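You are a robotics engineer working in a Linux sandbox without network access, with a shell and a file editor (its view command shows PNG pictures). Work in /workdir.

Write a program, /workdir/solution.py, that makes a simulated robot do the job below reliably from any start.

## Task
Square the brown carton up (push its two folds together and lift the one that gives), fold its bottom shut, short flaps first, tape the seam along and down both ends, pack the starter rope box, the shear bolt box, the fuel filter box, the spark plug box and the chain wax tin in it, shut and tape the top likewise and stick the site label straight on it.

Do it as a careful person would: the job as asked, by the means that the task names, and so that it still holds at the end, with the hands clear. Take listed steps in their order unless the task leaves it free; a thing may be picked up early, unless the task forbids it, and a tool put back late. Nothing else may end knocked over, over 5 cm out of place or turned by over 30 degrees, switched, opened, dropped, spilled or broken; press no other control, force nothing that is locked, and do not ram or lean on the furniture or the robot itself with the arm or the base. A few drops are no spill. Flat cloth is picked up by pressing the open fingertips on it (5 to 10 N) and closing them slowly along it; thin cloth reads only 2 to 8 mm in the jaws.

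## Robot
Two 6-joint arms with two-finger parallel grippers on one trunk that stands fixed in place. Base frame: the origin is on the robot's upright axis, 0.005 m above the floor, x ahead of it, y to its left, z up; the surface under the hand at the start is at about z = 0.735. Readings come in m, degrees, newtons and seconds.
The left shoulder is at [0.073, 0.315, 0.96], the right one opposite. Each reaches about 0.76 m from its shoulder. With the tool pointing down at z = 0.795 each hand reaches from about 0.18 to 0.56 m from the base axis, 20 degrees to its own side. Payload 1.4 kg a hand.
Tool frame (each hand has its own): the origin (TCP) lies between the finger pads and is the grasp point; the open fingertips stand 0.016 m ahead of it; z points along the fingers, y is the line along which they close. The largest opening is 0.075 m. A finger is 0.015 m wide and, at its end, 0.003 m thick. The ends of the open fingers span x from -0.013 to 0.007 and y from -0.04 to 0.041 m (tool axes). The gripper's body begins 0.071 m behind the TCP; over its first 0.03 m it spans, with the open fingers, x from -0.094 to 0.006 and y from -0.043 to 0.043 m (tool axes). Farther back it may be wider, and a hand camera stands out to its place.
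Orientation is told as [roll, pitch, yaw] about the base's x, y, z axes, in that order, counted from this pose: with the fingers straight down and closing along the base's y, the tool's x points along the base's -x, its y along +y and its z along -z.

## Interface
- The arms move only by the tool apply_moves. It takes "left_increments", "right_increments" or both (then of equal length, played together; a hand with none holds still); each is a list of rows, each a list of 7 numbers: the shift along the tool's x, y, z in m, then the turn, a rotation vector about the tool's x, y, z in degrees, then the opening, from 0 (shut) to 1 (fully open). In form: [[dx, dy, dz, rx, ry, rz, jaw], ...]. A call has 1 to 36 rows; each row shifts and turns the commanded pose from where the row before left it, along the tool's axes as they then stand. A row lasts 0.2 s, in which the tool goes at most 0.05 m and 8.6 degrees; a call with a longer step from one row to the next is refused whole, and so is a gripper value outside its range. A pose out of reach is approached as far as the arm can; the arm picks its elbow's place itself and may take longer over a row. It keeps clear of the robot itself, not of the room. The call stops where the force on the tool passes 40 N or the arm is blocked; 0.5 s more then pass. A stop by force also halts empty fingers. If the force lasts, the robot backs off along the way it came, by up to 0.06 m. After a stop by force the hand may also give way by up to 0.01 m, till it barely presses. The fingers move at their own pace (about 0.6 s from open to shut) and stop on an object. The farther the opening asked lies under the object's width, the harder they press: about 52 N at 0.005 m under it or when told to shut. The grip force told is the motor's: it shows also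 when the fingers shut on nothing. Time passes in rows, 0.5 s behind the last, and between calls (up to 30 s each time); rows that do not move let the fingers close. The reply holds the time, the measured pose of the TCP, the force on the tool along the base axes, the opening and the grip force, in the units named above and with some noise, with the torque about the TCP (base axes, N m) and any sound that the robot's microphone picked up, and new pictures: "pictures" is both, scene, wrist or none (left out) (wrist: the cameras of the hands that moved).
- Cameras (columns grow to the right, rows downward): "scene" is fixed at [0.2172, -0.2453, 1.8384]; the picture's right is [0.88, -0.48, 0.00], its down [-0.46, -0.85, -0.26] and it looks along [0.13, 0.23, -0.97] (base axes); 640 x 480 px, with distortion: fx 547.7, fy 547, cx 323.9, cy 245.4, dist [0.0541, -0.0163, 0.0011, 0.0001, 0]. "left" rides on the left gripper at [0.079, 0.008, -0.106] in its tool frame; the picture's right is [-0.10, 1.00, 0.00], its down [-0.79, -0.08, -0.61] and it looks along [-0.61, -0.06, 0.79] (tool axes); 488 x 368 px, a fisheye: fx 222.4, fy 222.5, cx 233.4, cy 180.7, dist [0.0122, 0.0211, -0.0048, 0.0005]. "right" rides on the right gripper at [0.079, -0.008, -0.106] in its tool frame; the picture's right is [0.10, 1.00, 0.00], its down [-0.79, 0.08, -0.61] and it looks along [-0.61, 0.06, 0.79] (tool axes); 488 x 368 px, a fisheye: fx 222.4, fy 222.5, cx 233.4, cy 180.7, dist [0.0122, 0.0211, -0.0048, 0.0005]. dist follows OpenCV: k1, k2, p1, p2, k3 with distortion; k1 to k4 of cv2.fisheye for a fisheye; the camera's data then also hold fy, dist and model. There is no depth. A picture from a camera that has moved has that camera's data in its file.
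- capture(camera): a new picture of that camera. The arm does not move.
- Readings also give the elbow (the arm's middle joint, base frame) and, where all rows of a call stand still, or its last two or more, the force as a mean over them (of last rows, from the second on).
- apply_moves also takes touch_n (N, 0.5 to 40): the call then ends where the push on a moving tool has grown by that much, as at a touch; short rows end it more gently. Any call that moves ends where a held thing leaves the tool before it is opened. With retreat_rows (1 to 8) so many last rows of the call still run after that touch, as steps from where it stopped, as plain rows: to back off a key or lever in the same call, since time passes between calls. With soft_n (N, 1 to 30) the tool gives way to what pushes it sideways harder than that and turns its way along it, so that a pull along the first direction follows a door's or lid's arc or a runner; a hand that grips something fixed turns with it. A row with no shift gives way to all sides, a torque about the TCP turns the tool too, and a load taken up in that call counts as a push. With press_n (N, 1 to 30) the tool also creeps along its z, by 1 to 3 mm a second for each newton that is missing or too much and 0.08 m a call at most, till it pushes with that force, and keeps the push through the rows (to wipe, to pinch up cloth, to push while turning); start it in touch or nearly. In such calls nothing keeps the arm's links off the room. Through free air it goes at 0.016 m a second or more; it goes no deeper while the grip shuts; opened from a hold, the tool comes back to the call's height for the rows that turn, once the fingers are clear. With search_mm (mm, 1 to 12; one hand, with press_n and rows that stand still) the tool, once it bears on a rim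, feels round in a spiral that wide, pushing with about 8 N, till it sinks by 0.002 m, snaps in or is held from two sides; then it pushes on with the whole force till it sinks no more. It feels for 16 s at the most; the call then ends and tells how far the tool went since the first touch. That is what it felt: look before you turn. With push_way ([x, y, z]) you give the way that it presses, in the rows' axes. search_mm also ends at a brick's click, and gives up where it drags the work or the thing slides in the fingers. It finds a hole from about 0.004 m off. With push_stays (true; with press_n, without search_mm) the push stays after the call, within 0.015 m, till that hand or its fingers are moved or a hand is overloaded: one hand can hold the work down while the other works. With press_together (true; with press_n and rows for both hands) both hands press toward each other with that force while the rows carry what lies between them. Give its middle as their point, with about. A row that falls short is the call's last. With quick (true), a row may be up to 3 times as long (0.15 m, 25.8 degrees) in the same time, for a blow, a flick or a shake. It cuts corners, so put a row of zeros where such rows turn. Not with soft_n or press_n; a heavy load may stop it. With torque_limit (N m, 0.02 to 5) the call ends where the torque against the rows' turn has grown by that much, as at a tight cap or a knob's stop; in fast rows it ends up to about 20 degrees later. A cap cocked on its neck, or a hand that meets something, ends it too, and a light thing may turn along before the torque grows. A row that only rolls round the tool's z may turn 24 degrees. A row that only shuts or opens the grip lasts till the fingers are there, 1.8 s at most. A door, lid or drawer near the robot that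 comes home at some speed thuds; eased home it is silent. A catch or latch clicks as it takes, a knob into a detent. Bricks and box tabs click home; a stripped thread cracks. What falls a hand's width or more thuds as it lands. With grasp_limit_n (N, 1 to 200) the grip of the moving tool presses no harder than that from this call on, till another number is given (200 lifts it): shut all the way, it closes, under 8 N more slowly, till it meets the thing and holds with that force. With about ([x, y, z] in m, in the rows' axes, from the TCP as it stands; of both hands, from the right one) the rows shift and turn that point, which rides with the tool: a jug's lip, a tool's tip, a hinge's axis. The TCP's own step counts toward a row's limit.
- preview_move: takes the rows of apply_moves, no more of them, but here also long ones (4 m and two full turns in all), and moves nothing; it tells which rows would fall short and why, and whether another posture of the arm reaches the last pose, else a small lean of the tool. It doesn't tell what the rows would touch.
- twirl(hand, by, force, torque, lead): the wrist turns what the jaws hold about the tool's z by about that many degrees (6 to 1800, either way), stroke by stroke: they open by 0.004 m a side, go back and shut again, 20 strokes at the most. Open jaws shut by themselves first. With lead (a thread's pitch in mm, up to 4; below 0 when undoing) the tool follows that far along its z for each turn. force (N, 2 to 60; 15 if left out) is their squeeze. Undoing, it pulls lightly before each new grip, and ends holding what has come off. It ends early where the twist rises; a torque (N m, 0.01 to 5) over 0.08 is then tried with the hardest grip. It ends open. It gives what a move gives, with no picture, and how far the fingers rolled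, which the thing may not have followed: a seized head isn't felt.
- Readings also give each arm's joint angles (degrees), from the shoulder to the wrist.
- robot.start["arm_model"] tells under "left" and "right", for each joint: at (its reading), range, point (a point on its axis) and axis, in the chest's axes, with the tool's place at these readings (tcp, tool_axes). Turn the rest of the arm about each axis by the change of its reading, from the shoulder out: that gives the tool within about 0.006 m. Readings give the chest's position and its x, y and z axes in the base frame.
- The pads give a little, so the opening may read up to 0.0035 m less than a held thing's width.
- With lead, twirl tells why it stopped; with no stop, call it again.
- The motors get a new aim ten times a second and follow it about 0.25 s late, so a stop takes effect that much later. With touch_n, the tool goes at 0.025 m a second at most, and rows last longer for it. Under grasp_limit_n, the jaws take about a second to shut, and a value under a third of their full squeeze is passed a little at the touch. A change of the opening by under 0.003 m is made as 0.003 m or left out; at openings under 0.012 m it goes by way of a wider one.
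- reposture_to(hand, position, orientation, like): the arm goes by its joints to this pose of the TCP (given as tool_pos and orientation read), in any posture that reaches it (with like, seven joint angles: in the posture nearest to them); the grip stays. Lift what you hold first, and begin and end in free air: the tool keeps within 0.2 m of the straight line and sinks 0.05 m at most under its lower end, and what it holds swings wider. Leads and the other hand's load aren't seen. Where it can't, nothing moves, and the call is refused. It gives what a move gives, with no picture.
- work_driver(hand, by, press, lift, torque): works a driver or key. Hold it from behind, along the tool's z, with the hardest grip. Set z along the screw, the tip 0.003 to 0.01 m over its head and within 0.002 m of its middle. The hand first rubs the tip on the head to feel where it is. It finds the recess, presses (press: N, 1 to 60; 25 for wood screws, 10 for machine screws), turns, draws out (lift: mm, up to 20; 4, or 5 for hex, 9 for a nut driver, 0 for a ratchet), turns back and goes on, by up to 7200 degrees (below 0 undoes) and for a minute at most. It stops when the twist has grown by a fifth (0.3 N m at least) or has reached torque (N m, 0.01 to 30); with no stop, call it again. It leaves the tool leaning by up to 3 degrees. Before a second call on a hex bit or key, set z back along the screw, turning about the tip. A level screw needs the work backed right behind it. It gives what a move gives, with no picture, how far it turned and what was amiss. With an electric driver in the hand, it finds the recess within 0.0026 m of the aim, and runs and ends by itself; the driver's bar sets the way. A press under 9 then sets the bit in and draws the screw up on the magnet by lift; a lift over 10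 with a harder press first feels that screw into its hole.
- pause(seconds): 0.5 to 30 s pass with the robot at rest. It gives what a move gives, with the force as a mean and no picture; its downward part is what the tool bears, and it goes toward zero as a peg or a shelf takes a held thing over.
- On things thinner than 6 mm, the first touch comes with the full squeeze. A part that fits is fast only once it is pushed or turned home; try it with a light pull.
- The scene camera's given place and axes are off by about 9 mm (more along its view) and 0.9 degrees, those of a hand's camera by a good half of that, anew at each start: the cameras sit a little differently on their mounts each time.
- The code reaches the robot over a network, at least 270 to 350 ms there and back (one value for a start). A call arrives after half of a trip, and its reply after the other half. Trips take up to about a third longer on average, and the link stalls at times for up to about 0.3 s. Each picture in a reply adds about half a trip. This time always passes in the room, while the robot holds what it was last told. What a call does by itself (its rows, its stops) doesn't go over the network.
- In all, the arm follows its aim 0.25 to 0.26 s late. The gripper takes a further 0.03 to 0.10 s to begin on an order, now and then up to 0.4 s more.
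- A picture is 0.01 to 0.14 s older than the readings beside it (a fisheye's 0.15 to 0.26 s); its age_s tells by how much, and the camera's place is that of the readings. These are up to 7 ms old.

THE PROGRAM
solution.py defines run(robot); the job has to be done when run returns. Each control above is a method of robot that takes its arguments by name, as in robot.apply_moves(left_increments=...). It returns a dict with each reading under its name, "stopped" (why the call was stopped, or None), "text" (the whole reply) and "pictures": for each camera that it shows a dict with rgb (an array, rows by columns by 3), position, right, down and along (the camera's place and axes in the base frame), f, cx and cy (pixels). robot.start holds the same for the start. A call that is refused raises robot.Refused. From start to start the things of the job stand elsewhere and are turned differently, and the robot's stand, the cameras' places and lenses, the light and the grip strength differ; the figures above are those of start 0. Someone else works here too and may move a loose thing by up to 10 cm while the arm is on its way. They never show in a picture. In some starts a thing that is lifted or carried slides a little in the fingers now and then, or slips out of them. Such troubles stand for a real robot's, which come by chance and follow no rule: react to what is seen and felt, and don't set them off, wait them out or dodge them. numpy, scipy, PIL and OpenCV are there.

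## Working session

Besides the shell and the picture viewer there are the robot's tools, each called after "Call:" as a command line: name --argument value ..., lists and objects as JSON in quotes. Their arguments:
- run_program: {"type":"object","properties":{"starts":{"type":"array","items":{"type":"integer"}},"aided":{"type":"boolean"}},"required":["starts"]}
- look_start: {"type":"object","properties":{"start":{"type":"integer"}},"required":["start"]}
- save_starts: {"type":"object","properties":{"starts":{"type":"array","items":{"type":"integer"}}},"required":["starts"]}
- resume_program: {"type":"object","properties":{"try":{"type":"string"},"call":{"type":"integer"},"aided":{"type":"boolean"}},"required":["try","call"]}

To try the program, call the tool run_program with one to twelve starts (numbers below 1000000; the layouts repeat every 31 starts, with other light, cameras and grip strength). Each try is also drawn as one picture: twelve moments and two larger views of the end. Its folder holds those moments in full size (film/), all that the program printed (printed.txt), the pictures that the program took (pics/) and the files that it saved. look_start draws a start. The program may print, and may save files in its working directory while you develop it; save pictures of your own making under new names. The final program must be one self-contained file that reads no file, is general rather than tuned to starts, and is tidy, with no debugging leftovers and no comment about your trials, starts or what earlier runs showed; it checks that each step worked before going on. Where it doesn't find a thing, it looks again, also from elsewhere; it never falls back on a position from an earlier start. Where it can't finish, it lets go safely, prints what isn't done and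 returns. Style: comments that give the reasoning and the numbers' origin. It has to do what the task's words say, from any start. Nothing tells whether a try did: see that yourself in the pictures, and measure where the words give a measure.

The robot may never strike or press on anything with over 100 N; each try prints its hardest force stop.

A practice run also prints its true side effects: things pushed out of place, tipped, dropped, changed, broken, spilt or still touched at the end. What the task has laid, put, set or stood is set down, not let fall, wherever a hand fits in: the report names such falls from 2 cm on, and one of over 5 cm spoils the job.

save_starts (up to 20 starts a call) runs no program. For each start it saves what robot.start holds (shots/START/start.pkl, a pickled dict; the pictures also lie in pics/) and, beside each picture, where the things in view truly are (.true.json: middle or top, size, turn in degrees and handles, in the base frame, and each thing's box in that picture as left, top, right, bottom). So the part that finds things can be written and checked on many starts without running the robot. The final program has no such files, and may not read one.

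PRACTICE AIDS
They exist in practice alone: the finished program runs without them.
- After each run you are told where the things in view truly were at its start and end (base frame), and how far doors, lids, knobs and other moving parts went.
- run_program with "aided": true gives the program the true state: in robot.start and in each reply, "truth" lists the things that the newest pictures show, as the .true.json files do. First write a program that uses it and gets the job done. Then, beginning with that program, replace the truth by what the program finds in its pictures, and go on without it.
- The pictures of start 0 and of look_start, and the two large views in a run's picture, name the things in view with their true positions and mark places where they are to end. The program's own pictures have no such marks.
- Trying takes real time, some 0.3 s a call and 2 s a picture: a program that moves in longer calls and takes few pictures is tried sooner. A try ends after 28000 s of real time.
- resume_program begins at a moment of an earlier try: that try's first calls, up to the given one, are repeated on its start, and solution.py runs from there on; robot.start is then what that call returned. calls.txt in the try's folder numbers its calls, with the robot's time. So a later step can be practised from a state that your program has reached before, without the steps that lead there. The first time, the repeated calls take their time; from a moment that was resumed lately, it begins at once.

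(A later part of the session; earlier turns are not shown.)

```bash
cd /workdir; cat src/f_*.py src/g_*.py
```

```text
# ---------------------------------------------------------------- the things on the table

class Thing:
    """A rigid thing that lies on the table: how it looks, the room it takes, and where it is."""

    def __init__(self, name, colour, faces, boxes, yaws, height=0.0, weight=0.0, centre=(0, 0, 0)):
        self.name, self.colour, self.faces, self.boxes = name, colour, faces, boxes
        self.yaws = yaws  # the ways it may lie
        self.height = height  # of its frame over the table
        self.weight, self.centre = weight, centre
        self.pose = None  # while it is not found yet, in a hand or packed
        self.home = None  # where it was first taken from
        self.arm = None  # the one on its side of the table
        self.neighbours = []

    def blocks(self):
        return [] if self.pose is None else [block(*box, self.pose) for box in self.boxes]

    def screens(self):
        """The blocks of the other things that are high enough to hide a part of this one."""
        blocks = [each for other in self.neighbours for each in Thing.blocks(other)]
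        return [(pose, half) for pose, half in blocks if pose[2, 3] + half[2] > 0.02]

    def facing(self, tool):
        return self.pose

    def as_load(self, tool, pose=None):
        """What a tool will carry that grasps the thing where it lies, or holds it at a pose."""
        seat = inv(tool) @ (self.facing(tool) if pose is None else pose)
        blocks = [block(*box, seat) for box in self.boxes]
        return Load(self, self.weight, apply(seat, self.centre), seat, blocks, balls_on(blocks))

    def fit_at(self, views, x, y, yaw):
        def model(v):
            return {self.colour: apply(placed(v[0], v[1], self.height, v[2]), self.faces)}
        return fit(views, model, [x, y, yaw], [0.02, 0.02, 12 if len(self.yaws) > 1 else 1e-3],
                   screens=self.screens())

    def take(self, values):
        self.pose = placed(*values[:2], self.height, values[2])

    def accept(self, found):
        """Take a fit's values if it is good; less will do if it only confirms what was believed."""
        stayed = self.pose is not None and norm(found.values[:2] - self.pose[:2, 3]) < 0.012
        good = found.match > (0.4 if stayed else 0.55) and found.shown > 100
        if good:
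            self.take(found.values)
        return good

    def refit(self, views):
        """Correct the pose by views in which the thing should be about where it was."""
        return self.accept(self.fit_at(views, *self.pose[:2, 3], yaw_of(self.pose)))

    def fits_on(self, views, free):
        level = self.height + self.faces[..., 2].mean()
        plan = np.where(free, from_above(views, self.colour, level), -1)
        return [self.fit_at(views, x, y, yaw)
                for score, x, y, yaw in likely_places(plan, self.faces, self.yaws)[:6] if score > 0.15]

    def best_fit(self, views, free):
        """Look for the thing where it was and on all the free cells of the ground plan."""
        fits = self.fits_on(views, free)
        if self.pose is not None:
            fits.append(self.fit_at(views, *self.pose[:2, 3], yaw_of(self.pose)))
        return max(fits, key=lambda found: found.match, default=Fit(np.zeros(3), 0, 0, None))


class Gun(Thing):
    width, grip = 0.022, 200  # of its handle; as hard as the jaws can

    def __init__(self):
        super().__init__("tape gun", "gun", np.vstack([GUN_HANDLE, GUN_ROLL]), GUN_BOXES,
                         range(-110, 71, 10), GUN_HALF, 4.3, (0.015, -0.005, 0))

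    @staticmethod
    def grasp(pitch=34):
        """Across the handle, just behind the roll. More pitch would put the camera on the handle."""
        return hand([-0.04 - 0.0012 * max(25 - pitch, 0), HANDLE_Y, -0.015], 0, pitch)

    def grasps(self):
        for pitch in (34, 28, 20, 10, 0):
            yield (34 - pitch) / 3000, [Aim(shift(z=height) @ self.pose @ self.grasp(pitch), 0.05)
                                        for height in (0.08, 0)]


class Good(Thing):
    """One of the things to pack; its frame is in the middle of its foot."""

    grip = 12  # newtons; a light box is spoilt by a hard grip

    def __init__(self, name, colour, size):
        self.size = length, width, height = size
        self.width, self.round = width, length == width
        box = (-length / 2, length / 2, -width / 2, width / 2, 0, height)
        outline = circle(0, 0, length / 2) if self.round else rectangle(*box[:4])
        super().__init__(name, colour, prism(outline, 0, height), [box],
                         [0] if self.round else range(0, 180, 30), 0.0, 0.7, height / 2 * Z)

    def facing(self, tool):
        """Of its poses that look alike, the one whose y is nearest to the tool's."""
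        off = wrap(yaw_of(tool @ turn(Z, 90)) - 90 - yaw_of(self.pose))
        return self.pose @ turn(Z, off if self.round else 180 * (abs(off) > 90))

    def grasp(self, pitch=-3, lean=0):
        """Across its width, half way down. Held off its middle, it would swivel between the pads."""
        return hand([0.012 * sin(pitch), 0, self.size[2] / 2 + 0.002], 0, pitch, lean)

    def grasps(self):
        outward = np.degrees(np.arctan2(*(self.pose - self.arm.shoulder)[1::-1, 3]))
        yaws = outward + np.arange(-75, 76, 25) if self.round else yaw_of(self.pose) + np.array([0, 180])
        for yaw, pitch, lean in itertools.product(yaws, (-5, -2, 1, 5, 12, 24, 36, 48, -12),
                                                  (0, -8, 8, -16, 16)):
            pose = placed(*self.pose[:3, 3], yaw) @ self.grasp(pitch, lean)
            yield (abs(pitch) / 6000 + abs(lean) / 2000 + abs(wrap(yaw - outward)) / 1e5,
                   [Aim(shift(z=height) @ pose, min(self.width + 0.022, OPENING)) for height in (0.06, 0.03, 0)])


class Carton(Thing):
    """The carton, with its frame on the table under its middle. It changes shape: corner is the
    angle between its walls, flaps how far each is folded in, and tilt how it rests."""

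    name, colour, yaws, height, pose = "carton", "card", range(-135, -40, 5), 0.0, None

    def __init__(self):
        self.corner, self.flaps, self.tilt = 2.0, np.zeros(8), turn(X, 90)
        self.taped = False  # whether the flaps at +z are

    def at(self, pose):
        """A likeness of the carton at another pose."""
        other = copy.copy(self)
        other.pose, other.flaps = pose, self.flaps.copy()
        return other

    def become(self, other):
        vars(self).update(vars(other))

    def tipped(self, goal):
        """Its likeness after a quarter turn away from the robot. When it then stands, its ends are
        renamed so that +z is up."""
        other = self.at(goal)
        other.tilt = (turn(Y, 90) @ inv(ahead(self.pose)) @ self.pose @ self.tilt).round()
        if other.tilt[2, 2] < 0:
            other.tilt, other.flaps = other.tilt @ turn(Y, 180), np.roll(self.flaps, 4)
            other.corner, other.taped = 180 - self.corner, False
        if other.tilt[2, 2] > 0:
            other.pose, other.tilt = goal @ other.tilt, np.eye(4)
        other.yaws = yaw_of(other.pose) + np.arange(-40, 41, 8)
        return other

    @property
    def stands(self):
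        return self.tilt[2, 2] > 0.5

    def holds(self, pose):
        return (np.abs(inv(self.pose) @ pose)[:2, 3] < [LONG / 2, SHORT / 2]).all()

    def shape(self, corner, flaps):
        faces = apply(self.tilt, carton_faces(corner, flaps))
        return faces - faces[..., 2].min() * Z

    @property
    def faces(self):
        return self.shape(self.corner, self.flaps)

    @property
    def boxes(self):
        return [np.c_[self.faces.min((0, 1)), self.faces.max((0, 1))].ravel()]

    @property
    def body(self):
        """The frame in its middle."""
        return resting(self.pose, self.tilt, carton_faces(self.corner, self.flaps))

    @property
    def top(self):
        """The frame between the hinges of the standing carton's upper long flaps."""
        return self.body @ shift(z=HEIGHT / 2)

    def blocks(self):
        if self.pose is None:
            return []
        return [block(-length / 2, length / 2, -CARD, 0, 0, depth, self.body @ pose)
                for pose, length, depth in carton_panels(self.corner, self.flaps)]

    def fit_at(self, views, x, y, yaw):
        def model(v):
            return {"card": apply(placed(v[0], v[1], 0, v[2]),
                                  self.shape(v[3], np.r_[v[4:], self.flaps[4:]]))}
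        return fit(views, model, [x, y, yaw, self.corner, *self.flaps[:4]],
                   [0.03, 0.03, 10, 10, *np.where(self.taped, 0.01, 2 + self.flaps[:4] / 10)], FROM_AFAR,
                   self.screens())

    def take(self, values):
        super().take(values)
        self.corner, self.flaps[:4] = values[3] if values[3] > AJAR else 2.0, values[4:]
        self.yaws = values[2] + np.arange(-80, 81, 8)

    def fits_on(self, views, free):
        """Until it is tipped up, it may have opened by any angle."""
        believed, fits = self.corner, []
        opening = self.pose is not None and np.allclose(self.tilt, turn(X, 90))
        for self.corner in (2, 25, 55, 85) if opening else [believed]:
            fits += super().fits_on(views, free)
            fits += [self.fit_at(views, *self.pose[:2, 3], yaw_of(self.pose))] if opening else []
        self.corner = believed
        return fits


# ---------------------------------------------------------------- looking and finding ways

AMPLE = 0.015  # more clearance than this is no better: a hand gets within about 5 mm of its aim
Choice = namedtuple("Choice", "score room option")


def clearance(arm, path, blocks):
    frames = arm.links(arm.joints_for(np.array([aim.pose for aim in path]))[0])
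    return distance_to(blocks, arm_balls(frames, arm.gap, arm.load)).min()


def room(arm, path, blocks, load=None):
    """The least clearance along a path of aims; a degree from a joint's stop counts as 1.5 mm.
    Only the fingers and what they hold may touch the table."""
    q, margin = arm.joints_for(np.array([aim.pose for aim in path]))
    if margin.min() < 0:
        return -1.0
    frames = arm.links(q)
    gap = max(arm.gap if aim.gap is None else aim.gap for aim in path)
    spare = min(0.0015 * margin.min(), (body_balls(frames) @ [0, 0, 1, -1]).min() + 0.005,
                distance_to(blocks, arm_balls(frames, gap, load or arm.load)).min())
    # For a push the hand is sent farther than it gets, and the robot refuses that near its chest.
    sent = [at + GIVE * arm.torques(links, apply(aim.pose, aim.at), aim.force)
            for at, links, aim in zip(q, frames, path) if spare > 0 and norm(aim.force) > 6]
    return min(spare, distance_to(CHEST, body_balls(arm.links(sent))).min()) if sent else spare


def rate(options, room_for):
    """Of (cost, option) pairs, the one with the most room beyond its cost."""
    chosen = Choice(-1.0, -1.0, None)
    for cost, option in sorted(options, key=lambda pair: pair[0]):
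        if AMPLE - cost <= chosen.score:
            break
        spare = min(room_for(option), AMPLE)
        if spare > 0 and spare - cost > chosen.score:
            chosen = Choice(spare - cost, spare, option)
    return chosen


def needed(option, what):
    if option is None:
        raise Failed(f"there is no room to {what}")
    return option


def choose(options, room_for, what):
    return needed(rate(options, room_for).option, what)


def best_path(arm, options, blocks, load=None):
    return rate(options, lambda path: room(arm, path, blocks, load)).option


def best_room(arm, options, blocks, load=None):
    return rate(options, lambda path: room(arm, path, blocks, load)).room


def choose_path(arm, options, blocks, what):
    return needed(best_path(arm, options, blocks), what)


def swept_by(arm, path, load=None):
    return [each for aim in path for each in
            arm_blocks(arm.links(arm.joints_for(aim.pose)[0]), aim.gap or 0, load or arm.load)]


def carried(change, path):
    """A path that has gone along with a thing's change of pose."""
    return [aim._replace(pose=change @ aim.pose, force=change[:3, :3] @ aim.force) for aim in path]


class Bench(Rig):
    """The robot at its table, with all that lies on it."""

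    def __init__(self, robot):
        super().__init__(robot)
        self.table = None
        self.leaflet = Thing("leaflet", "white", LEAFLET_SHEET, LEAFLET_BOXES, range(-30, 31, 10))
        self.carton = Carton()
        self.gun = Gun()
        self.label = Thing("label", "white", LABEL_SHEET, FEEDER_BOXES, range(-60, 61, 10),
                           FEEDER_HEIGHT)
        self.goods = [Good(name, *looks) for name, looks in GOODS.items()]
        self.things = [self.leaflet, self.carton, self.gun, self.label, *self.goods]
        self.loose = [*self.goods, self.gun]
        for thing in self.things:  # the leaflet stands behind them all
            thing.neighbours = [other for other in self.things[1:] if other is not thing]
        self.dice = np.random.default_rng(0)

    def obstacles(self, *but):
        return CHEST + [each for thing in self.things if thing not in but for each in thing.blocks()]

    def fixtures(self):
        """What has to stay where it is."""
        return self.obstacles(self.carton, *self.loose)

    def other(self, arm):
        return self.arms[arm is self.left]

    def other_arm(self, arm, aim=None):
        """The other arm as obstacles: where it is, or at an aim."""
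        return swept_by(self.other(arm), [aim or self.other(arm).aim])

    def on_table(self, points):
        """How far points are inside the table's rim."""
        inside = np.asarray(points)[..., :2] - self.table[:2, 3]
        return (TABLE_HALF - np.abs(inside @ self.table[:2, :2])).min(-1)

    def route(self, arm, goal, blocks, berth=0.03):
        """Joint angles that lead to an aim round the blocks: the shortest way through poses
        scattered above the straight one, of which only as many legs are checked as need be."""
        gap = max(arm.gap, goal.gap or 0)
        ends = np.array([arm.aim.pose, goal.pose])
        q = arm.joints_for(ends)[0]
        near = q[0] + (q[1] - q[0]) * self.dice.uniform(-0.1, 1.1, (300, 1)) + self.dice.normal(0, 12, (300, 6))
        near[:, 1:3] -= self.dice.uniform(0, 30, (300, 2))  # shoulder and elbow raise the hand
        nodes, margin = arm.joints_for(np.vstack([*(shift(z=z) @ ends for z in (0.04, 0.08, 0.14, 0.2)),
                                                  arm.links(near)[:, -1]]))
        nodes = np.vstack([q, nodes[margin > 6]])

        def clearance(joints):
            return distance_to([*blocks, block(-2, 2, -2, 2, -1, 0)], arm_balls(arm.links(joints), gap, arm.load))

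        # A swing gives things a wide berth, except near its ends where they are closer.
        spare = clearance(q)

        def clear(joints):
            least = np.minimum(spare - 0.003 + berth / 60 * norm(joints[:, None] - q), berth).min(1)
            return clearance(joints) >= least

        nodes = nodes[clear(nodes)]
        cost, checked = norm((nodes[:, None] - nodes) * SWEEP) + 10, set()
        while len(checked) < 300:
            before, chain = dijkstra(cost, indices=0, return_predecessors=True)[1], [1]
            while chain[0] > 0:
                chain.insert(0, before[chain[0]])
            if chain[0] < 0:
                break
            legs = [leg for leg in zip(chain, chain[1:]) if leg not in checked]
            if not legs:
                return nodes[chain[1:]]
            a, b = legs[0]
            checked.add((a, b))
            if not clear(np.linspace(nodes[a], nodes[b], int(cost[a, b] / 4))).all():
                cost[a, b] = cost[b, a] = np.inf
        if berth > 0.01:
            return self.route(arm, goal, blocks, berth / 2)
        raise Failed(f"the {arm.name} arm finds no free way")

    def travel(self, goals):
        """Take arms through free air to their aims: together if they stay apart, else in turn."""
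        for arm, goal in goals.items():
            if goal.gap is not None:
                arm.aim = arm.aim._replace(gap=goal.gap)
        if len(goals) == 2:
            ways = eased({arm: self.route(arm, goals[arm], self.obstacles()) for arm in goals})
            left, right = (arm.links(ways[arm]) for arm in self.arms)
            if all(distance_to(arm_blocks(a, OPENING, self.left.load),
                               arm_balls(b, OPENING, self.right.load)) > 0.03
                   for a, b in zip(left, right)):
                self.swing(ways)
                return
        for arm in sorted(goals, key=lambda arm: -room(arm, [goals[arm]], self.other_arm(arm))):
            self.swing(eased({arm: self.route(arm, goals[arm], self.obstacles() + self.other_arm(arm))}))

    def viewpoint(self, arm, point, distance, blocks, aside=0.0):
        """A pose from which a hand's camera, on its own side of a point, looks down at it."""
        way = np.degrees(np.arctan2(*(point - arm.shoulder[:3, 3])[1::-1])) - arm.side * (15 + aside)
        options = []
        for yaw, pitch, further in itertools.product(range(-40, 41, 20), (-10, 5, 20, 35, 50),
                                                     (1, 0.8, 1.2, 1.5)):
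            # The middle of what the fingers leave of the picture is 20 degrees off their line.
            pose = (hand(point, way + yaw, pitch) @ turn(Y, -20) @ shift(z=-distance * further)
                    @ turn(Y, 20) @ shift(*FINGERTIP - arm.mount[:3, 3]))
            options.append(((abs(yaw) + abs(pitch - 25)) / 4000 + abs(further - 1) / 50, Aim(pose)))
        return rate(options, lambda aim: room(arm, [aim], blocks) - 0.015).option

    def views_of(self, point, arms, distance=0.36, aside=0.0):
        goals = {}
        for arm in arms:
            # An arm that stays, or whose pose is chosen already, is in the way of this one.
            beside = self.other_arm(arm, *goals.values()) if goals or len(arms) == 1 else []
            goals[arm] = self.viewpoint(arm, point, distance, self.obstacles() + beside, aside) or arm.aim
        self.travel(goals)
        return self.look(arms)

    def approach(self, paths, watched=False):
        """Bring hands to the start of their paths. An idle arm that is in the way or is to watch
        goes first, if it can to where it sees the carton."""
        for arm, path in paths.items():
            idle, swept = self.other(arm), swept_by(arm, path)
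            if idle not in paths and (watched or clearance(idle, [idle.aim], swept) < 0.05):
                blocks = self.obstacles() + self.other_arm(idle) + [(at, half + 0.05) for at, half in swept]
                aims = (self.viewpoint(idle, point, 0.36, blocks, 15)
                        for point in np.linspace(self.carton.body[:3, 3], [0.5, 0.45 * idle.side, 0], 4))
                self.travel({idle: next(filter(None, aims), idle.aim)})
        self.travel({arm: path[0] for arm, path in paths.items()})

    def free_for(self, thing):
        """The cells of the ground plan on which to look for a thing: the gun and the leaflet have
        the colours of several others."""
        cells = np.dstack([GROUND, np.zeros(GROUND.shape) + 0.01])[:, :, None]
        alike = [each for other in (self.gun, self.leaflet) if other is not thing
                 for each in other.blocks()]
        return (self.on_table(GROUND) > -0.03) & (distance_to(alike, cells) > 0)

    def seen_in(self, thing, views):
        """Whether the views show a thing, where it was or elsewhere; its pose is then set."""
        return (thing.pose is not None and thing.refit(views)
                or thing.accept(thing.best_fit(views, self.free_for(thing))))

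    def find(self, thing, views=()):
        """Locate a thing in the views at hand; failing that, look at it, and then all round."""
        if views and self.seen_in(thing, views):
            return
        arms = [arm for arm in self.arms if not arm.load.blocks]
        if thing.pose is not None:
            middle = apply(thing.pose, thing.faces.mean((0, 1)))
            nearest = min(arms, key=lambda arm: norm(arm.shoulder[:3, 3] - middle))
            for distance, aside in ((0.38, 0), (0.45, -25)):
                views = self.views_of(middle, arms if thing is self.carton else [nearest], distance, aside)
                if self.seen_in(thing, views):
                    return
        views = []
        for arm in arms:
            for x, y in ((0.45, 0.05), (0.6, 0.3), (0.55, 0.55), (0.35, 0.45)):
                views += self.views_of(np.array([x, y * arm.side, 0]), [arm], 0.4, -15)
        if not self.seen_in(thing, views):
            raise Failed(f"the {thing.name} is nowhere to be seen")

    def reach_for(self, thing, plan):
        """Bring hands to the start of the paths that plan() gives, and return these paths as they
        have to run for where the thing is seen from there: it may have been moved meanwhile."""
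        for _ in range(4):
            paths, before = plan(), thing.pose
            self.approach(paths, thing is self.carton)
            views = self.look(self.arms if thing is self.carton else list(paths))
            if not thing.refit(views):
                self.find(thing, views)
            elif (np.abs(change_of(before, thing.pose)) < [0.012] * 3 + [6] * 3).all():
                return {arm: carried(thing.pose @ inv(before), path) for arm, path in paths.items()}
            if norm(change_of(before, thing.pose)[:3]) > 0.03:
                break
        raise Failed(f"the {thing.name} is not where the hands expect it")

    def reach_for_carton(self, options, what, arms=None):
        """The same at the carton, for each hand by the best of its options(arm)."""
        return self.reach_for(self.carton, lambda: {
            arm: choose_path(arm, options(arm), self.obstacles(self.carton), what) for arm in arms or self.arms})

    def carton_became(self, after):
        """Find the carton, and tell whether it looks more as it should after some work than before."""
        carton, before = self.carton, self.carton.at(self.carton.pose)
        carton.become(after)
        views = self.views_of(carton.body[:3, 3], self.arms)
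        new, old = (state.best_fit(views, self.free_for(carton)).match for state in (after, before))
        LOG('  became', new, old)
        if new < old - 0.02:
            carton.become(before)
        self.find(carton, views)
        return new >= old - 0.02

    def survey(self):
        """Look all round, calibrate arms and cameras, and find the table and all that is on it."""
        views = []
        for q in SURVEY:
            self.swing(eased({arm: [q] for arm in self.arms}), gap=0)
            views += self.look()
        points = calibrate(views, self.arms)
        for arm in self.arms:
            arm.grey = balance([view for view in views if view.arm is arm])
        _, x, y, yaw = likely_places(from_above(views, "table", 0), TABLE_TOP, range(-24, 25, 3))[0]
        top = fit(views, lambda v: {"table": apply(nudge(v), TABLE_TOP)}, [x, y, 0, 0, 0, yaw],
                  [0.05, 0.05, 0.01, 1, 1, 3], FROM_AFAR)
        if top.match < 0.4:
            raise Failed("the table's rim is not to be seen")
        self.table = placed(*top.values[:2], 0, top.values[5])
        for arm in self.arms:
            arm.shoulder = self.table @ inv(nudge(top.values)) @ arm.shoulder
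            arm.aim = arm.aim._replace(pose=arm.pose)
        for view in views:
            view.place()
        # Nothing on the table but the leaflet is higher than the feeder.
        high = points[(self.on_table(points) > 0) & (np.abs(points[:, 2] - 0.18) < 0.09)]
        self.leaflet.pose = placed(*np.median(high, axis=0)[:2], 0, yaw) @ shift(-0.09, -0.02)
        for _ in range(3):
            self.leaflet.take(self.leaflet.fit_at(views, *self.leaflet.pose[:2, 3],
                                                  yaw_of(self.leaflet.pose)).values)
        for thing in [thing for thing in self.things[1:] if not self.seen_in(thing, views)]:
            self.find(thing)
        for thing in self.loose:
            thing.arm = self.left if (inv(self.table) @ thing.pose)[1, 3] > 0 else self.right
        self.gun.arm = self.right
```

```bash
cd /workdir; cat src/h_*.py src/i_*.py src/j_*.py
```

```text
# ---------------------------------------------------------------- taking and putting down

def persist(step, bench, *arguments):
    """Do a step that starts from what it sees; try again if it fails."""
    for tries_left in (3, 2, 1, 0):
        try:
            return step(bench, *arguments)
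        except Failed as trouble:
            recover(bench)
            if not tries_left:
                raise
            print(f"Once more, since {trouble}.")


def recover(bench):
    """Get both hands into free air, and look for what has slipped out of them."""
    lost = []
    for arm in bench.arms:
        thing = arm.load.thing
        if thing and arm.gap < thing.width - 0.012:
            lost.append(release(arm))
        elif not thing and arm.gap > arm.aim.gap + 0.0015:  # they are shut on a flap
            bench.move({arm: [Aim(arm.pose, 0.03)]}, rest=2)
        ways = [((back + up) / 100, [Aim(shift(z=up) @ arm.pose @ shift(z=-back) @ turn(Y, -pitch))])
                for back, up, pitch in ((0, 0, 0), (0, 0.06, 0), (0.06, 0, 0), (0.05, 0.04, 0),
                                        (0.05, 0.1, 10), (0.05, 0.15, 20))]
        for blocks in (bench.obstacles() + bench.other_arm(arm), CHEST):
            path = best_path(arm, ways, blocks)
            if path:
                bench.move({arm: path}, speed=0.06)
                break
    for thing in lost:
        bench.find(thing)


def release(arm):
    """Note that an arm's load now lies below where it was held."""
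    thing, pose = arm.load.thing, arm.pose @ arm.load.seat
    thing.take([*pose[:2, 3], yaw_of(pose)])
    arm.load = Load()
    return thing


def best_grasp(bench, thing, room_after):
    """The path to a grasp for which room_after(load) says that the thing can be put down."""
    blocks = bench.obstacles(thing)

    def room_for(path):
        spare = room(thing.arm, path, blocks)
        return min(spare, room_after(thing.as_load(path[-1].pose))) if spare > 0 else spare

    return rate(thing.grasps(), room_for).option


def take(bench, thing, room_after=lambda load: AMPLE):
    """Grasp and lift a thing, unless it is held already."""
    arm = thing.arm
    if arm.load.thing is thing:
        return
    path = bench.reach_for(thing, lambda: {
        arm: needed(best_grasp(bench, thing, room_after), f"take the {thing.name}")})[arm]
    bench.move({arm: path}, speed=0.06)
    if norm(arm.miss) < 0.012:
        bench.move({arm: [path[-1]._replace(gap=0)]}, grasp_limit_n=thing.grip)
    LOG('  take', thing.name, STATE(bench, [arm]))
    if abs(arm.gap - thing.width) > 0.007:
        bench.move({arm: [path[-1]] * 2 + path[::-1]}, speed=0.06)
        raise Failed(f"the grasp missed the {thing.name}")
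    thing.home = thing.pose if thing.home is None else thing.home
    # As far as the hand has missed its aim along the jaws' line, they have centred the thing.
    missed = nudge(change_of(path[-1].pose, arm.pose) * [1, 0, 1, 0, 1, 0])
    arm.load, thing.pose = thing.as_load(path[-1].pose @ missed), None
    bench.move({arm: [Aim(shift(z=0.05) @ path[-1].pose)]}, speed=0.06)


def check_hold(arm):
    if arm.gap < arm.load.thing.width - 0.012:
        raise Failed(f"the {arm.load.thing.name} has slipped out")


def gauge(bench, arm):
    """See how a load sits in the jaws: it may have slid or swivelled between them."""
    def pose(v):
        return arm.pose @ nudge([v[0], 0, v[1], 0, v[2], 0]) @ arm.load.seat

    thing, (view,) = arm.load.thing, bench.look([arm])
    check_hold(arm)
    del view.loads[arm]
    found = fit([view], lambda v: {thing.colour: apply(pose(v), thing.faces)}, [0, 0, 0],
                [0.006, 0.006, 6], FROM_AFAR)
    LOG('  gauge #%d' % G.n, thing.name, found.values * [1e3, 1e3, 1], found.match, found.shown, found.doubt * [1e3, 1e3, 1])
    if found.match > 0.5:
        arm.load = thing.as_load(arm.pose, pose(found.values))


def lowering(pose, load):
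    """The path that sets a load down at a pose, with the gap to which the jaws will open."""
    return [Aim(shift(z=height) @ pose @ inv(load.seat), min(load.thing.width + 0.02, OPENING))
            for height in (0.06, 0.01, -0.001)]


def held(path):
    """A path with the jaws left as they are."""
    return [aim._replace(gap=None) for aim in path]


def set_down(bench, arm, path):
    """Follow a path with the jaws shut, open them at its end and go back along it."""
    bench.move({arm: held(path)}, speed=0.06)
    LOG('  down', STATE(bench, [arm]))
    check_hold(arm)
    release(arm)
    bench.move({arm: [path[-1]] * 2 + path[::-1]}, speed=0.08)


def parking_places(bench, thing, keep_out):
    """Free places for a thing; they cost least where it is easily taken again, far from the carton."""
    arm, blocks = thing.arm, bench.obstacles(thing)
    places = np.array([placed(*arm.shoulder[:2, 3], thing.height, way * arm.side) @ placed(far, 0, 0, yaw)
                       for way in range(-45, 91, 3) for far in np.arange(0.2, 0.63, 0.02) for yaw in (0, -35, 35)])
    around = moved(places, balls_on([block(*box) for box in thing.boxes]))
    places = places[(bench.on_table(around).min(1) > 0.015) & (distance_to(blocks, around) > 0.03)
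                    & (distance_to(keep_out, around) > 0.025)]
    q, margin = arm.joints_for(places @ thing.grasp())
    spare = np.minimum(0.001 * margin, distance_to(blocks, arm_balls(arm.links(q), OPENING)))
    costs = (0.006 * (spare < 0.005) + np.clip(AMPLE - spare, 0, AMPLE) / 4
             + np.maximum(0.36 - norm((places - bench.carton.pose)[:, :3, 3]), 0) / 50)
    return list(zip(costs, places))


def put(bench, thing, places):
    """Put a thing at the best of some (cost, pose) places."""
    blocks = bench.obstacles(thing)

    def best_place(load):
        return rate(places, lambda pose: room(thing.arm, lowering(pose, load), blocks, load))

    take(bench, thing, lambda load: best_place(load).room)
    arm = thing.arm
    path = lowering(needed(best_place(arm.load).option, f"put the {thing.name} down"), arm.load)
    bench.approach({arm: held(path)})
    set_down(bench, arm, path)
    bench.find(thing, bench.look([arm]))


def take_for(bench, thing, room_after):
    """Take a thing by a grasp that suits some work. If it lies or is held such that there is none,
    it is first put where it can be taken better."""
    load = thing.arm.load
    if room_after(load) <= 0 if load.thing is thing else not best_grasp(bench, thing, room_after):
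        LOG('  regrasp', thing.name)
        put(bench, thing, parking_places(bench, thing, [hull(bench.carton, bench.carton.pose, 0.02)]))
    take(bench, thing, room_after)


# ---------------------------------------------------------------- squaring the carton up

# The carton lies on one long wall. Its left fold stays on the table; the right one rises. Shut
# fingertips hardly slide on card or table, so they land first, push only then, and follow the card.
FLAT = LONG + SHORT + CARD
# As the tube goes over to the left it is slid to the right, so that it stays above where it lay.
SLIDE = 0.085
SQUARE_ENOUGH = 77  # from here the short flaps push the walls square as they go down
# A crease springs back by some 50 degrees: from 135 to about square. The stages give the corner's
# angle, the share of the slide, and how hard the right fold is pushed to the left and down.
SQUARING = [(40, 0, 6.5, 1.5), (55, 0, 4.5, 1.5), (70, 0, 3.5, 1.5), (85, 0.4, 3.5, 2), (100, 1, 3, 2),
            (107, 1, 3, 7), (120, 1, 2, 8), *[(145, 1, 1, 9)] * 12, (120, 1, 0, 3), (100, 1, 0, 0)]


def diagonal(corner):
    """From the left fold's hinge to the right one's."""
    return np.array([LONG + SHORT * cos(corner), 0, SHORT * sin(corner)])


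def left_fold(pose, corner=2):
    """A frame on the table under the lying carton's left fold, x to the right and y away."""
    return pose @ shift(-diagonal(corner)[0] / 2)


def off(aim, way, force=NO_FORCE):
    """An aim moved some way; it pushes only if a force is given."""
    return Aim(shift(*way) @ aim.pose, aim.gap, force, aim.at)


def touching(frame, place, attitude, point=FINGERTIP, force=NO_FORCE, gap=0.0):
    """The aim that puts a point of the fingers at a place, all told in a frame."""
    return Aim(frame @ shift(*place - apply(attitude, point)) @ attitude, gap, frame[:3, :3] @ force,
               np.array(point))


def squaring_paths(frame, goal, corner, arm):
    """On the flat carton a push has a lever of only 3 mm to open it, and none at all if it bears on
    the card's outer edges. So each hand pokes its fold with one corner of its tips, tilted such that
    this is as high as the hinge when they stand on the table: 4 mm on the left, 9 mm on the right.
    The right hand is open, so that its other finger can bear down on the tube once it leans over."""
    stages = [(max(angle, corner), between(frame, goal, share), np.array([push, 0, press]))
              for angle, share, push, press in SQUARING]

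    def stopping(pitch, lean):
        def at(there, x, z, force=NO_FORCE):
            return touching(there, [x, 0, z], hand(0 * Z, 103, pitch, lean), [0.006, -0.002, TIP], force)
        # The tips stand on the table while the wall is a ramp; later the hand draws back from it.
        x = -0.004 - CARD * sin(corner)
        return [at(frame, x, 0.08), *[at(frame, x, 0.003)] * 2,
                *(at(there, x, 0.003, push[0] * (X - Z) / 2 - 2 * Z) if angle < 80 else
                  at(there, -0.007 - 0.0024 * max(angle - 100, 0), 0.012, push[0] * X * (angle < 110))
                  for angle, there, push in stages), at(goal, -0.04, 0.07)]

    def pushing(pitch, lean):
        gap = 0.017 / sin(lean) / cos(pitch)  # the upper tip is 17 mm higher than the lower one

        def at(there, angle, x, z=0.0, force=NO_FORCE):
            return touching(there, diagonal(angle) + [x, 0, CARD * (angle < AJAR) + z],
                            hand(0 * Z, 103, pitch, lean), [-0.009, -gap / 2, TIP], force, gap)
        return [at(frame, corner, 0.012, 0.08), at(frame, corner, 0.007 + 0.012 * (corner > AJAR)),
                at(frame, corner, -0.008 * (corner < AJAR)),
                *(at(there, angle, 0, 0, -push) for angle, there, push in stages),
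                at(goal, 80, 0.03, 0.05)]

    if arm.side > 0:
        paths = [stopping(pitch, -44) for pitch in (20, 10, 30, 40)]
    else:
        paths = [pushing(*tilt) for tilt in ((32, 24), (34, 17), (29, 30))]
    return [(k / 1000, path) for k, path in enumerate(paths)]


def sliding_paths(start, end, arm):
    """A fingertip grips the card about three times as well as the table does."""
    for pitch, out, far in itertools.product((20, 30, 40, 5), (0.15, 0.11), (-0.03, 0.03)):
        def on(frame, height, force=NO_FORCE):
            return touching(frame, [-out * arm.side, far, 0.013 + height], hand(0 * Z, 90, pitch), force=force)
        drag = 1.2 * unit(change_of(start, end)[:3]) - 2 * Z
        yield abs(pitch - 20) / 1e4 + (0.15 - out) / 50, [
            on(start, 0.09), on(start, 0), on(start, 0, -2 * Z), on(end, 0, drag), on(end, 0), on(end, 0.07)]


def squaring_needs(bench):
    fold = left_fold(np.eye(4))
    return [Need(arm, squaring_paths(fold, fold @ shift(SLIDE), 2, arm)) for arm in bench.arms]


def place_to_square_up(bench):
    """Where the flat carton should lie for both hands to have room at its folds, and one to raise it."""
    carton, blocks, across = bench.carton, bench.fixtures(), turn(Z, CROSSWISE)
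    tube = carton.at(left_fold(across) @ shift(SLIDE + LONG / 2))
    tube.corner = 90
    needs = squaring_needs(bench)
    pinches = [Need(arm, [(cost, carried(inv(across), path[:7]))
                          for cost, path in raising_paths(tube, ahead(tube.pose), arm)]) for arm in bench.arms]

    def room_for(pose):
        # The near flaps may hang over the table's edge, but not the walls.
        spare = standing_room(bench, carton, [pose], overhang=0.055)[0] + 0.005
        if spare > 0:
            spare = min(spare, room_at(pose, needs, blocks) - 0.003)
        return min(spare, max(room_at(pose, [need], blocks) for need in pinches)) if spare > 0 else spare

    changes = itertools.product(np.arange(-5, 6) * 0.02, np.arange(-5, 3) * 0.025, (0, -8, 8))
    return choose([(np.hypot(x, y) / 50 + abs(yaw) / 8000 + 0.004 * bool(x or y or yaw),
                    carton.pose @ placed(x, y, 0, yaw)) for x, y, yaw in changes], room_for,
                  "square the carton up")


def make_room(bench):
    """Put aside what lies round the carton, and slide it to where it can be squared up."""
    carton = bench.carton
    for _ in range(4):
        pose = place_to_square_up(bench)
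        LOG('  slide', change_of(carton.pose, pose)[[0, 1, 5]])
        make_way(bench, [hull(carton, pose, -0.003)], pose, squaring_needs(bench))
        if np.allclose(pose, carton.pose):
            return
        bench.move(bench.reach_for_carton(lambda arm: sliding_paths(carton.pose, pose, arm),
                                        "slide the carton"), speed=0.06)
        carton.pose = pose
        bench.find(carton, bench.look())


def break_open(bench, stop, poke):
    """Push the flat carton's folds together and lift the right one. The card first comes up as one
    stiff plate, and gives at 12 to 20 N. Tells whether it did."""
    left, right = bench.arms
    way = bench.carton.pose[:3, :3]
    bench.move({arm: [arm.aim._replace(force=-3.5 * Z)] for arm in bench.arms})
    poke = off(poke, (right.pose - right.aim.pose)[2, 3] * Z, way @ [-2, 0, -1])
    bench.move({right: [poke]}, speed=0.02)

    def squeeze(*stages):
        """The left tips bear on the table, whose friction takes half the push."""
        bench.move({left: [stop._replace(force=way @ (force * (X - Z) / 2 - 2 * Z)) for _, force in stages],
                    right: [off(poke, way @ (fold - flat), -force * way @ unit(fold))
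                            for fold, force in stages]}, speed=0.05)
        return norm(left.tip - right.tip)

    flat = diagonal(2)
    raised = unit(diagonal(36)) * norm(flat)
    rigid = squeeze((flat, 6), (raised, 7))
    gave = any(squeeze((raised, force)) < rigid - 0.008 for force in range(11, 27, 3))
    LOG('gave', gave, norm(bench.right.aim.force), STATE(bench))
    if not gave:
        squeeze((raised, 7), (flat, 6), (flat, 0))
    return gave


def square_up(bench):
    """Open the tube, and bend it so far past square that it springs back to square."""
    carton = bench.carton
    if carton.corner < AJAR:
        make_room(bench)
    goal = left_fold(carton.pose, carton.corner) @ shift(SLIDE * (carton.corner < 45))
    paths = bench.reach_for_carton(
        lambda arm: squaring_paths(left_fold(carton.pose, carton.corner), goal, carton.corner, arm),
        "square the carton up")
    bench.move({arm: path[:2] for arm, path in paths.items()}, speed=0.06, grasp_limit_n=200)
    if carton.corner > AJAR or break_open(bench, *(path[2] for path in paths.values())):
        bench.move({arm: path[2 + (carton.corner < AJAR):] for arm, path in paths.items()}, speed=0.06)
        carton.corner, carton.pose = 85, goal @ shift(diagonal(85)[0] / 2)
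    else:
        bench.move({arm: path[1::-1] for arm, path in paths.items()}, speed=0.06)
    bench.find(carton, bench.look())
    if carton.corner < SQUARE_ENOUGH:
        raise Failed("the carton does not stay square")


# ---------------------------------------------------------------- moving the carton

# Each piece of work wants the carton at a spot of its own: with its long side pointing away from
# the robot, or across. A need is an arm's choice of paths for that work, in the carton's frame.
LENGTHWISE, CROSSWISE = 0, -90
Need = namedtuple("Need", "arm options load", defaults=(Load(),))
ENOUGH = 0.008
MOVE_COST = 0.01  # so much more room is worth moving the carton for


def turned_to(pose, yaw, period=180):
    """Of the poses that differ by half turns, or by quarter turns, the one nearest to a yaw."""
    return pose @ turn(Z, period * round((yaw - yaw_of(pose)) / period))


def ahead(pose):
    return turned_to(pose, 0, 90)


def options_at(spot, need):
    return [(cost, carried(spot, path)) for cost, path in need.options]


def room_at(spot, needs, blocks):
    spare = AMPLE
    for need in needs:
        if spare > 0:
            spare = min(spare, best_room(need.arm, options_at(spot, need), blocks, need.load))
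    return spare


def with_later(spare, spot, later, blocks):
    """Needs that could be met elsewhere count only once there is enough room for the others."""
    return min(spare, max(room_at(spot, later, blocks), 0) + ENOUGH) if spare > ENOUGH else spare


def make_way(bench, keep_out, spot=np.eye(4), needs=(), things=None):
    """Put aside the loose things that lie in some blocks or leave no room for some needs."""
    staying = bench.fixtures()
    swept = [each for need in needs for each in swept_by(
        need.arm, best_path(need.arm, options_at(spot, need), staying, need.load) or [], need.load)]
    least = min(room_at(spot, needs, staying), ENOUGH)
    for thing in things or bench.loose:
        if thing.pose is None:
            continue
        if (distance_to(keep_out, balls_on(thing.blocks())) < ENOUGH
                or room_at(spot, needs, staying + thing.blocks()) < least):
            LOG('  park', thing.name)
            persist(put, bench, thing, parking_places(bench, thing, keep_out + swept))
        staying += thing.blocks()


def hull(carton, pose, margin):
    at, half = block(*carton.boxes[0], pose)
    return at, half + margin


def standing_room(bench, carton, poses, keep_free=(), overhang=0.02):
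    """The room round the carton at each of some poses; it may overhang the table by a little."""
    around = moved(np.array(poses), balls_on([block(*carton.boxes[0])]))
    return np.minimum(distance_to([*bench.fixtures(), *keep_free], around) - 0.005,
                      bench.on_table(around).min(1) + overhang)


def spots_for(bench, carton, yaw, keep_free=()):
    """Where the carton can stand. A spot costs more the farther off and the tighter it is, and for
    each loose thing that lies there."""
    spots = np.array([placed(x, y, 0, yaw + turned) for x in np.arange(0.28, 0.57, 0.02)
                      for y in np.arange(-0.3, 0.31, 0.025) for turned in range(-36, 37, 6)])
    spare = standing_room(bench, carton, spots, keep_free)
    spots, spare = spots[spare > 0.005], spare[spare > 0.005]
    costs = (np.maximum(AMPLE - spare, 0) + norm((spots - carton.pose)[:, :3, 3]) / 60
             + np.abs(wrap(yaw_of(spots) - yaw)) / 3e4)
    for thing in bench.loose:
        if thing.pose is not None:
            costs += (0.004 if thing is bench.gun else 0.002) * (distance_to([hull(carton, np.eye(4), 0.05)],
                                          moved(inv(spots), balls_on(thing.blocks()))) < 0)
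    return list(zip(costs, spots))


def pinch_flap(bench, arm, path, grip):
    """Go to a path's second aim and shut the jaws on a flap there. Returns the rest of the path."""
    bench.move({arm: path[:2]}, speed=0.08)
    DBG('astride')
    bench.move({arm: [path[1]._replace(gap=0)]}, grasp_limit_n=grip)
    DBG('pinched')
    if not 0.001 < arm.gap < path[1].gap - 0.025:
        bench.move({arm: [path[1]] * 3 + path[:1]}, speed=0.08)
        raise Failed("the fingers missed the flap")
    return path[2:]


def rolling(carton, goal, angles):
    """The frames of the carton's far lower edge as it is tipped over that and drawn to a goal."""
    start = ahead(carton.pose)
    far = apply(inv(start) @ carton.pose, carton.faces)[..., 0].max()
    return np.array([between(start @ shift(far), goal @ shift(-carton.body[2, 3]), np.interp(angle, [15, 75], [0, 1]))
                     @ turn(Y, angle) @ shift(-far) for angle in angles])


def raising_paths(carton, goal, arm):
    """A hand pinches the lying carton's upper flap and swings it up. It cannot come in level, so
    its jaws grip lightly, and close as the flap turns in line with them."""
    edge = shift(-HEIGHT / 2 - FLAP, -SHORT / 2 * cos(carton.corner), 2 * carton.body[2, 3] - CARD / 2)
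    angles = np.array([0, 0, 0, 0, 10, 20, 32, 45, 57, 68, 79, 90, 90, 90, 90, 90, 90])
    rolled = rolling(carton, goal, angles) @ edge
    rolled[0] = rolled[0] @ shift(-0.04)
    rolled[2:-5, 2, 3] += 0.004
    rolled[-1, 2, 3] += 0.055
    for dip in (35, 45, 55):
        askew = np.maximum(dip - angles, 0)
        across = 0.026 * sin(askew) / cos(askew)  # how much of the opening the flap takes up
        frames = rolled @ turn(Y, askew - 90) @ np.array([shift(width / 2) for width in across])
        gaps = [across[0] + 0.037] * 2 + [0] * 11 + [0.04] * 4
        for pitch, along in itertools.product((25, 40, 10, 50), (0, 0.035, -0.035)):
            yield (dip - 35) / 3000 + abs(pitch - 25) / 1e4 + abs(along) / 20, list(map(
                Aim, frames @ hand([0, along, -0.026], -90 * arm.side, pitch), gaps))


def tipping_paths(carton, goal, arm):
    """Two fingertips hold the taped carton by its side walls, nearer than its middle, so that its
    own weight swings it over. Of shut fingers, only the tips' corner on the camera's side is rubber,
    and it touches only if they are slanted by less than about 40 degrees."""
    # The carton's angle, its lift, the squeeze, and how far the fingertips are off its walls.
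    stages = [(0, 0.07, 0, 0.05), (0, 0, 0, 0.02), (0, 0, 0, 0), (0, 0, 13, 0),
              *((angle, 0.015, 13, 0) for angle in np.linspace(8, 72, 7)), (78, 0.002, 13, 0),
              (90, -0.001, 8, 0), (90, -0.001, 0, 0), (90, 0, 0, 0.03), (90, 0.04, 0, 0.06)]
    tips = [shift(z=lift) @ frame @ shift(-0.025, arm.side * (SHORT / 2 + 0.002 + out), carton.body[2, 3])
            @ turn(Y, -angle) for frame, (angle, lift, _, out)
            in zip(rolling(carton, goal, [stage[0] for stage in stages]), stages)]
    for first, less, slant in itertools.product((50, 35, 20), (60, 35, 10), (22, 28, 34, 40)):
        yield (60 - less) / 2e4 + (slant - 22) / 2000, [
            Aim(tip @ turn(Y, less * angle / 90 - first) @ hand(0 * Z, -90 * arm.side, 90 - slant), 0,
                -arm.side * squeeze * tip[:3, 1] + 0.5 * Z * (lift > 0))
            for tip, (angle, lift, squeeze, _) in zip(tips, stages)]


def tipping_needs(bench, carton):
    """For a carton to be tipped about where it is."""
    return [Need(arm, list(tipping_paths(carton, ahead(carton.pose), arm))) for arm in bench.arms]


def tip_over(bench, yaw, needs=(), later=()):
    """Roll the carton a quarter turn away from the robot, to a spot that suits some needs. The bare
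    tube would fold up between two hands, so that is raised by a flap."""
    carton, blocks = bench.carton, bench.fixtures()
    paths_for, teams = ((tipping_paths, [bench.arms]) if carton.taped else
                        (raising_paths, [[arm] for arm in bench.arms]))

    def tipping(spot, arms):
        return [Need(arm, list(paths_for(carton, ahead(spot), arm))) for arm in arms]

    def room_for(plan):
        spare = room_at(plan[0], needs, blocks)
        if spare > 0:
            spare = min(spare, room_at(np.eye(4), tipping(*plan), blocks))
        return with_later(spare, plan[0], later, blocks)

    tipped = carton.tipped(ahead(carton.pose))
    plans = [(cost + abs(change[5]) / 1e4, (spot, arms)) for cost, spot in spots_for(bench, tipped, yaw)
             for change in [change_of(ahead(carton.pose), ahead(spot))]
             if norm(change[:2]) < 0.16 and abs(change[5]) < 25 for arms in teams]
    spot, arms = choose(plans, room_for, "tip the carton")
    LOG('  tip', spot[:2, 3], int(yaw_of(spot)), [arm.name for arm in arms])
    make_way(bench, [hull(carton, carton.pose, 0), hull(tipped, spot, 0.025)], needs=tipping(spot, arms))
    paths = bench.reach_for_carton(lambda arm: paths_for(carton, ahead(spot), arm), "tip the carton", arms)
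    if not carton.taped:
        paths = {arm: pinch_flap(bench, arm, path, 10) for arm, path in paths.items()}
    try:
        bench.move(paths, speed=0.08)
    except Failed as trouble:
        print(f"While tipping the carton, {trouble}.")
        recover(bench)
    if not bench.carton_became(carton.tipped(ahead(spot))):
        raise Failed("the carton did not tip over")


def way_to(bench, goal):
    """Poses that lead the standing carton to a goal, if need be in a bow round what is fixed."""
    carton, shares = bench.carton, np.linspace(0, 1, 9)
    straight = [between(carton.pose, goal, share) for share in shares]
    ways = [(np.hypot(x, y) / 20, [shift(x * sin(180 * share), y * sin(180 * share)) @ pose
                                   for share, pose in zip(shares, straight)])
            for x, y in itertools.product((0, -0.025, 0.025, -0.05, 0.05), repeat=2)]
    return rate(ways, lambda way: standing_room(bench, carton, way[1:], overhang=0.07).min() + 0.005).option


def turning_paths(tops):
    """A hand pinches an upright long flap and takes the carton's top through some poses."""
    for side, along, back, pitch in itertools.product((1, -1), (0, 0.03, -0.03), (0, 180), (25, 10, 40)):
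        grasp = hand([along, side * (SHORT + CARD) / 2, 0.04], back, pitch)
        first, last = tops[0] @ grasp, tops[-1] @ grasp
        yield abs(along) / 20 + abs(pitch - 25) / 1e4, [
            Aim(shift(z=0.09) @ first, 0.04), Aim(first, 0.04),
            *(Aim(shift(z=0.004) @ top @ grasp, 0) for top in tops),
            Aim(last, 0), *[Aim(last, 0.04)] * 3, Aim(shift(z=0.08) @ last, 0.04)]


def drag_toward(bench, goal):
    """Take the standing carton by a long flap, as far toward a goal as one grasp will go."""
    carton = bench.carton
    ways = list(filter(None, (way_to(bench, goal @ turn(Z, half)) for half in (0, 180))))

    def best(blocks):
        options = [(cost + abs(change_of(way[0], way[-1])[5]) / 1e4 + extra, (arm, path, way[:count]))
                   for way in ways for count, extra in ((9, 0), (7, 0.01), (5, 0.011), (3, 0.02))
                   for cost, path in turning_paths([pose @ shift(z=carton.top[2, 3])
                                                    for pose in [carton.pose, *way[1:count]]])
                   for arm in bench.arms]
        return choose(options, lambda option: room(*option[:2], blocks), "turn the carton")

    arm, path, way = best(bench.fixtures())
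    ways = [way]
    make_way(bench, [hull(carton, pose, 0.01) for pose in way[1:]] + [hull(carton, goal, 0.02)])
    (arm, path), = bench.reach_for(carton, lambda: dict([best(bench.obstacles(carton))[:2]])).items()
    rest = pinch_flap(bench, arm, path, 30)
    try:
        bench.move({arm: rest}, speed=0.08)
    finally:
        carton.pose = upright(arm.pose @ inv(path[1].pose) @ carton.pose)
    bench.find(carton, bench.look())


def bring(bench, yaw, needs, later=(), keep_free=()):
    """Get the standing carton to a spot that suits some needs, and if it can later ones too."""
    carton, blocks = bench.carton, bench.fixtures()

    def room_for(spot):
        return with_later(room_at(spot, needs, blocks), spot, later, blocks)

    for moves in range(6):
        here = turned_to(carton.pose, yaw)
        spots = [(cost + MOVE_COST * (1 + moves / 2), spot)
                 for cost, spot in spots_for(bench, carton, yaw, keep_free) if carton.flaps[0] < 25]
        if abs(wrap(yaw_of(here) - yaw)) < 42 and standing_room(bench, carton, [here], keep_free)[0] > -0.005:
            spots.append((0, here))
        spot = choose(spots, room_for, "work at the carton")
        LOG('  spot', spot[:2, 3], int(yaw_of(spot)), room_for(spot), 'here' if spot is here else '')
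        if spot is here:
            return make_way(bench, [], here, needs)
        drag_toward(bench, spot)
    raise Failed("the carton does not get to where the hands can work at it")
```

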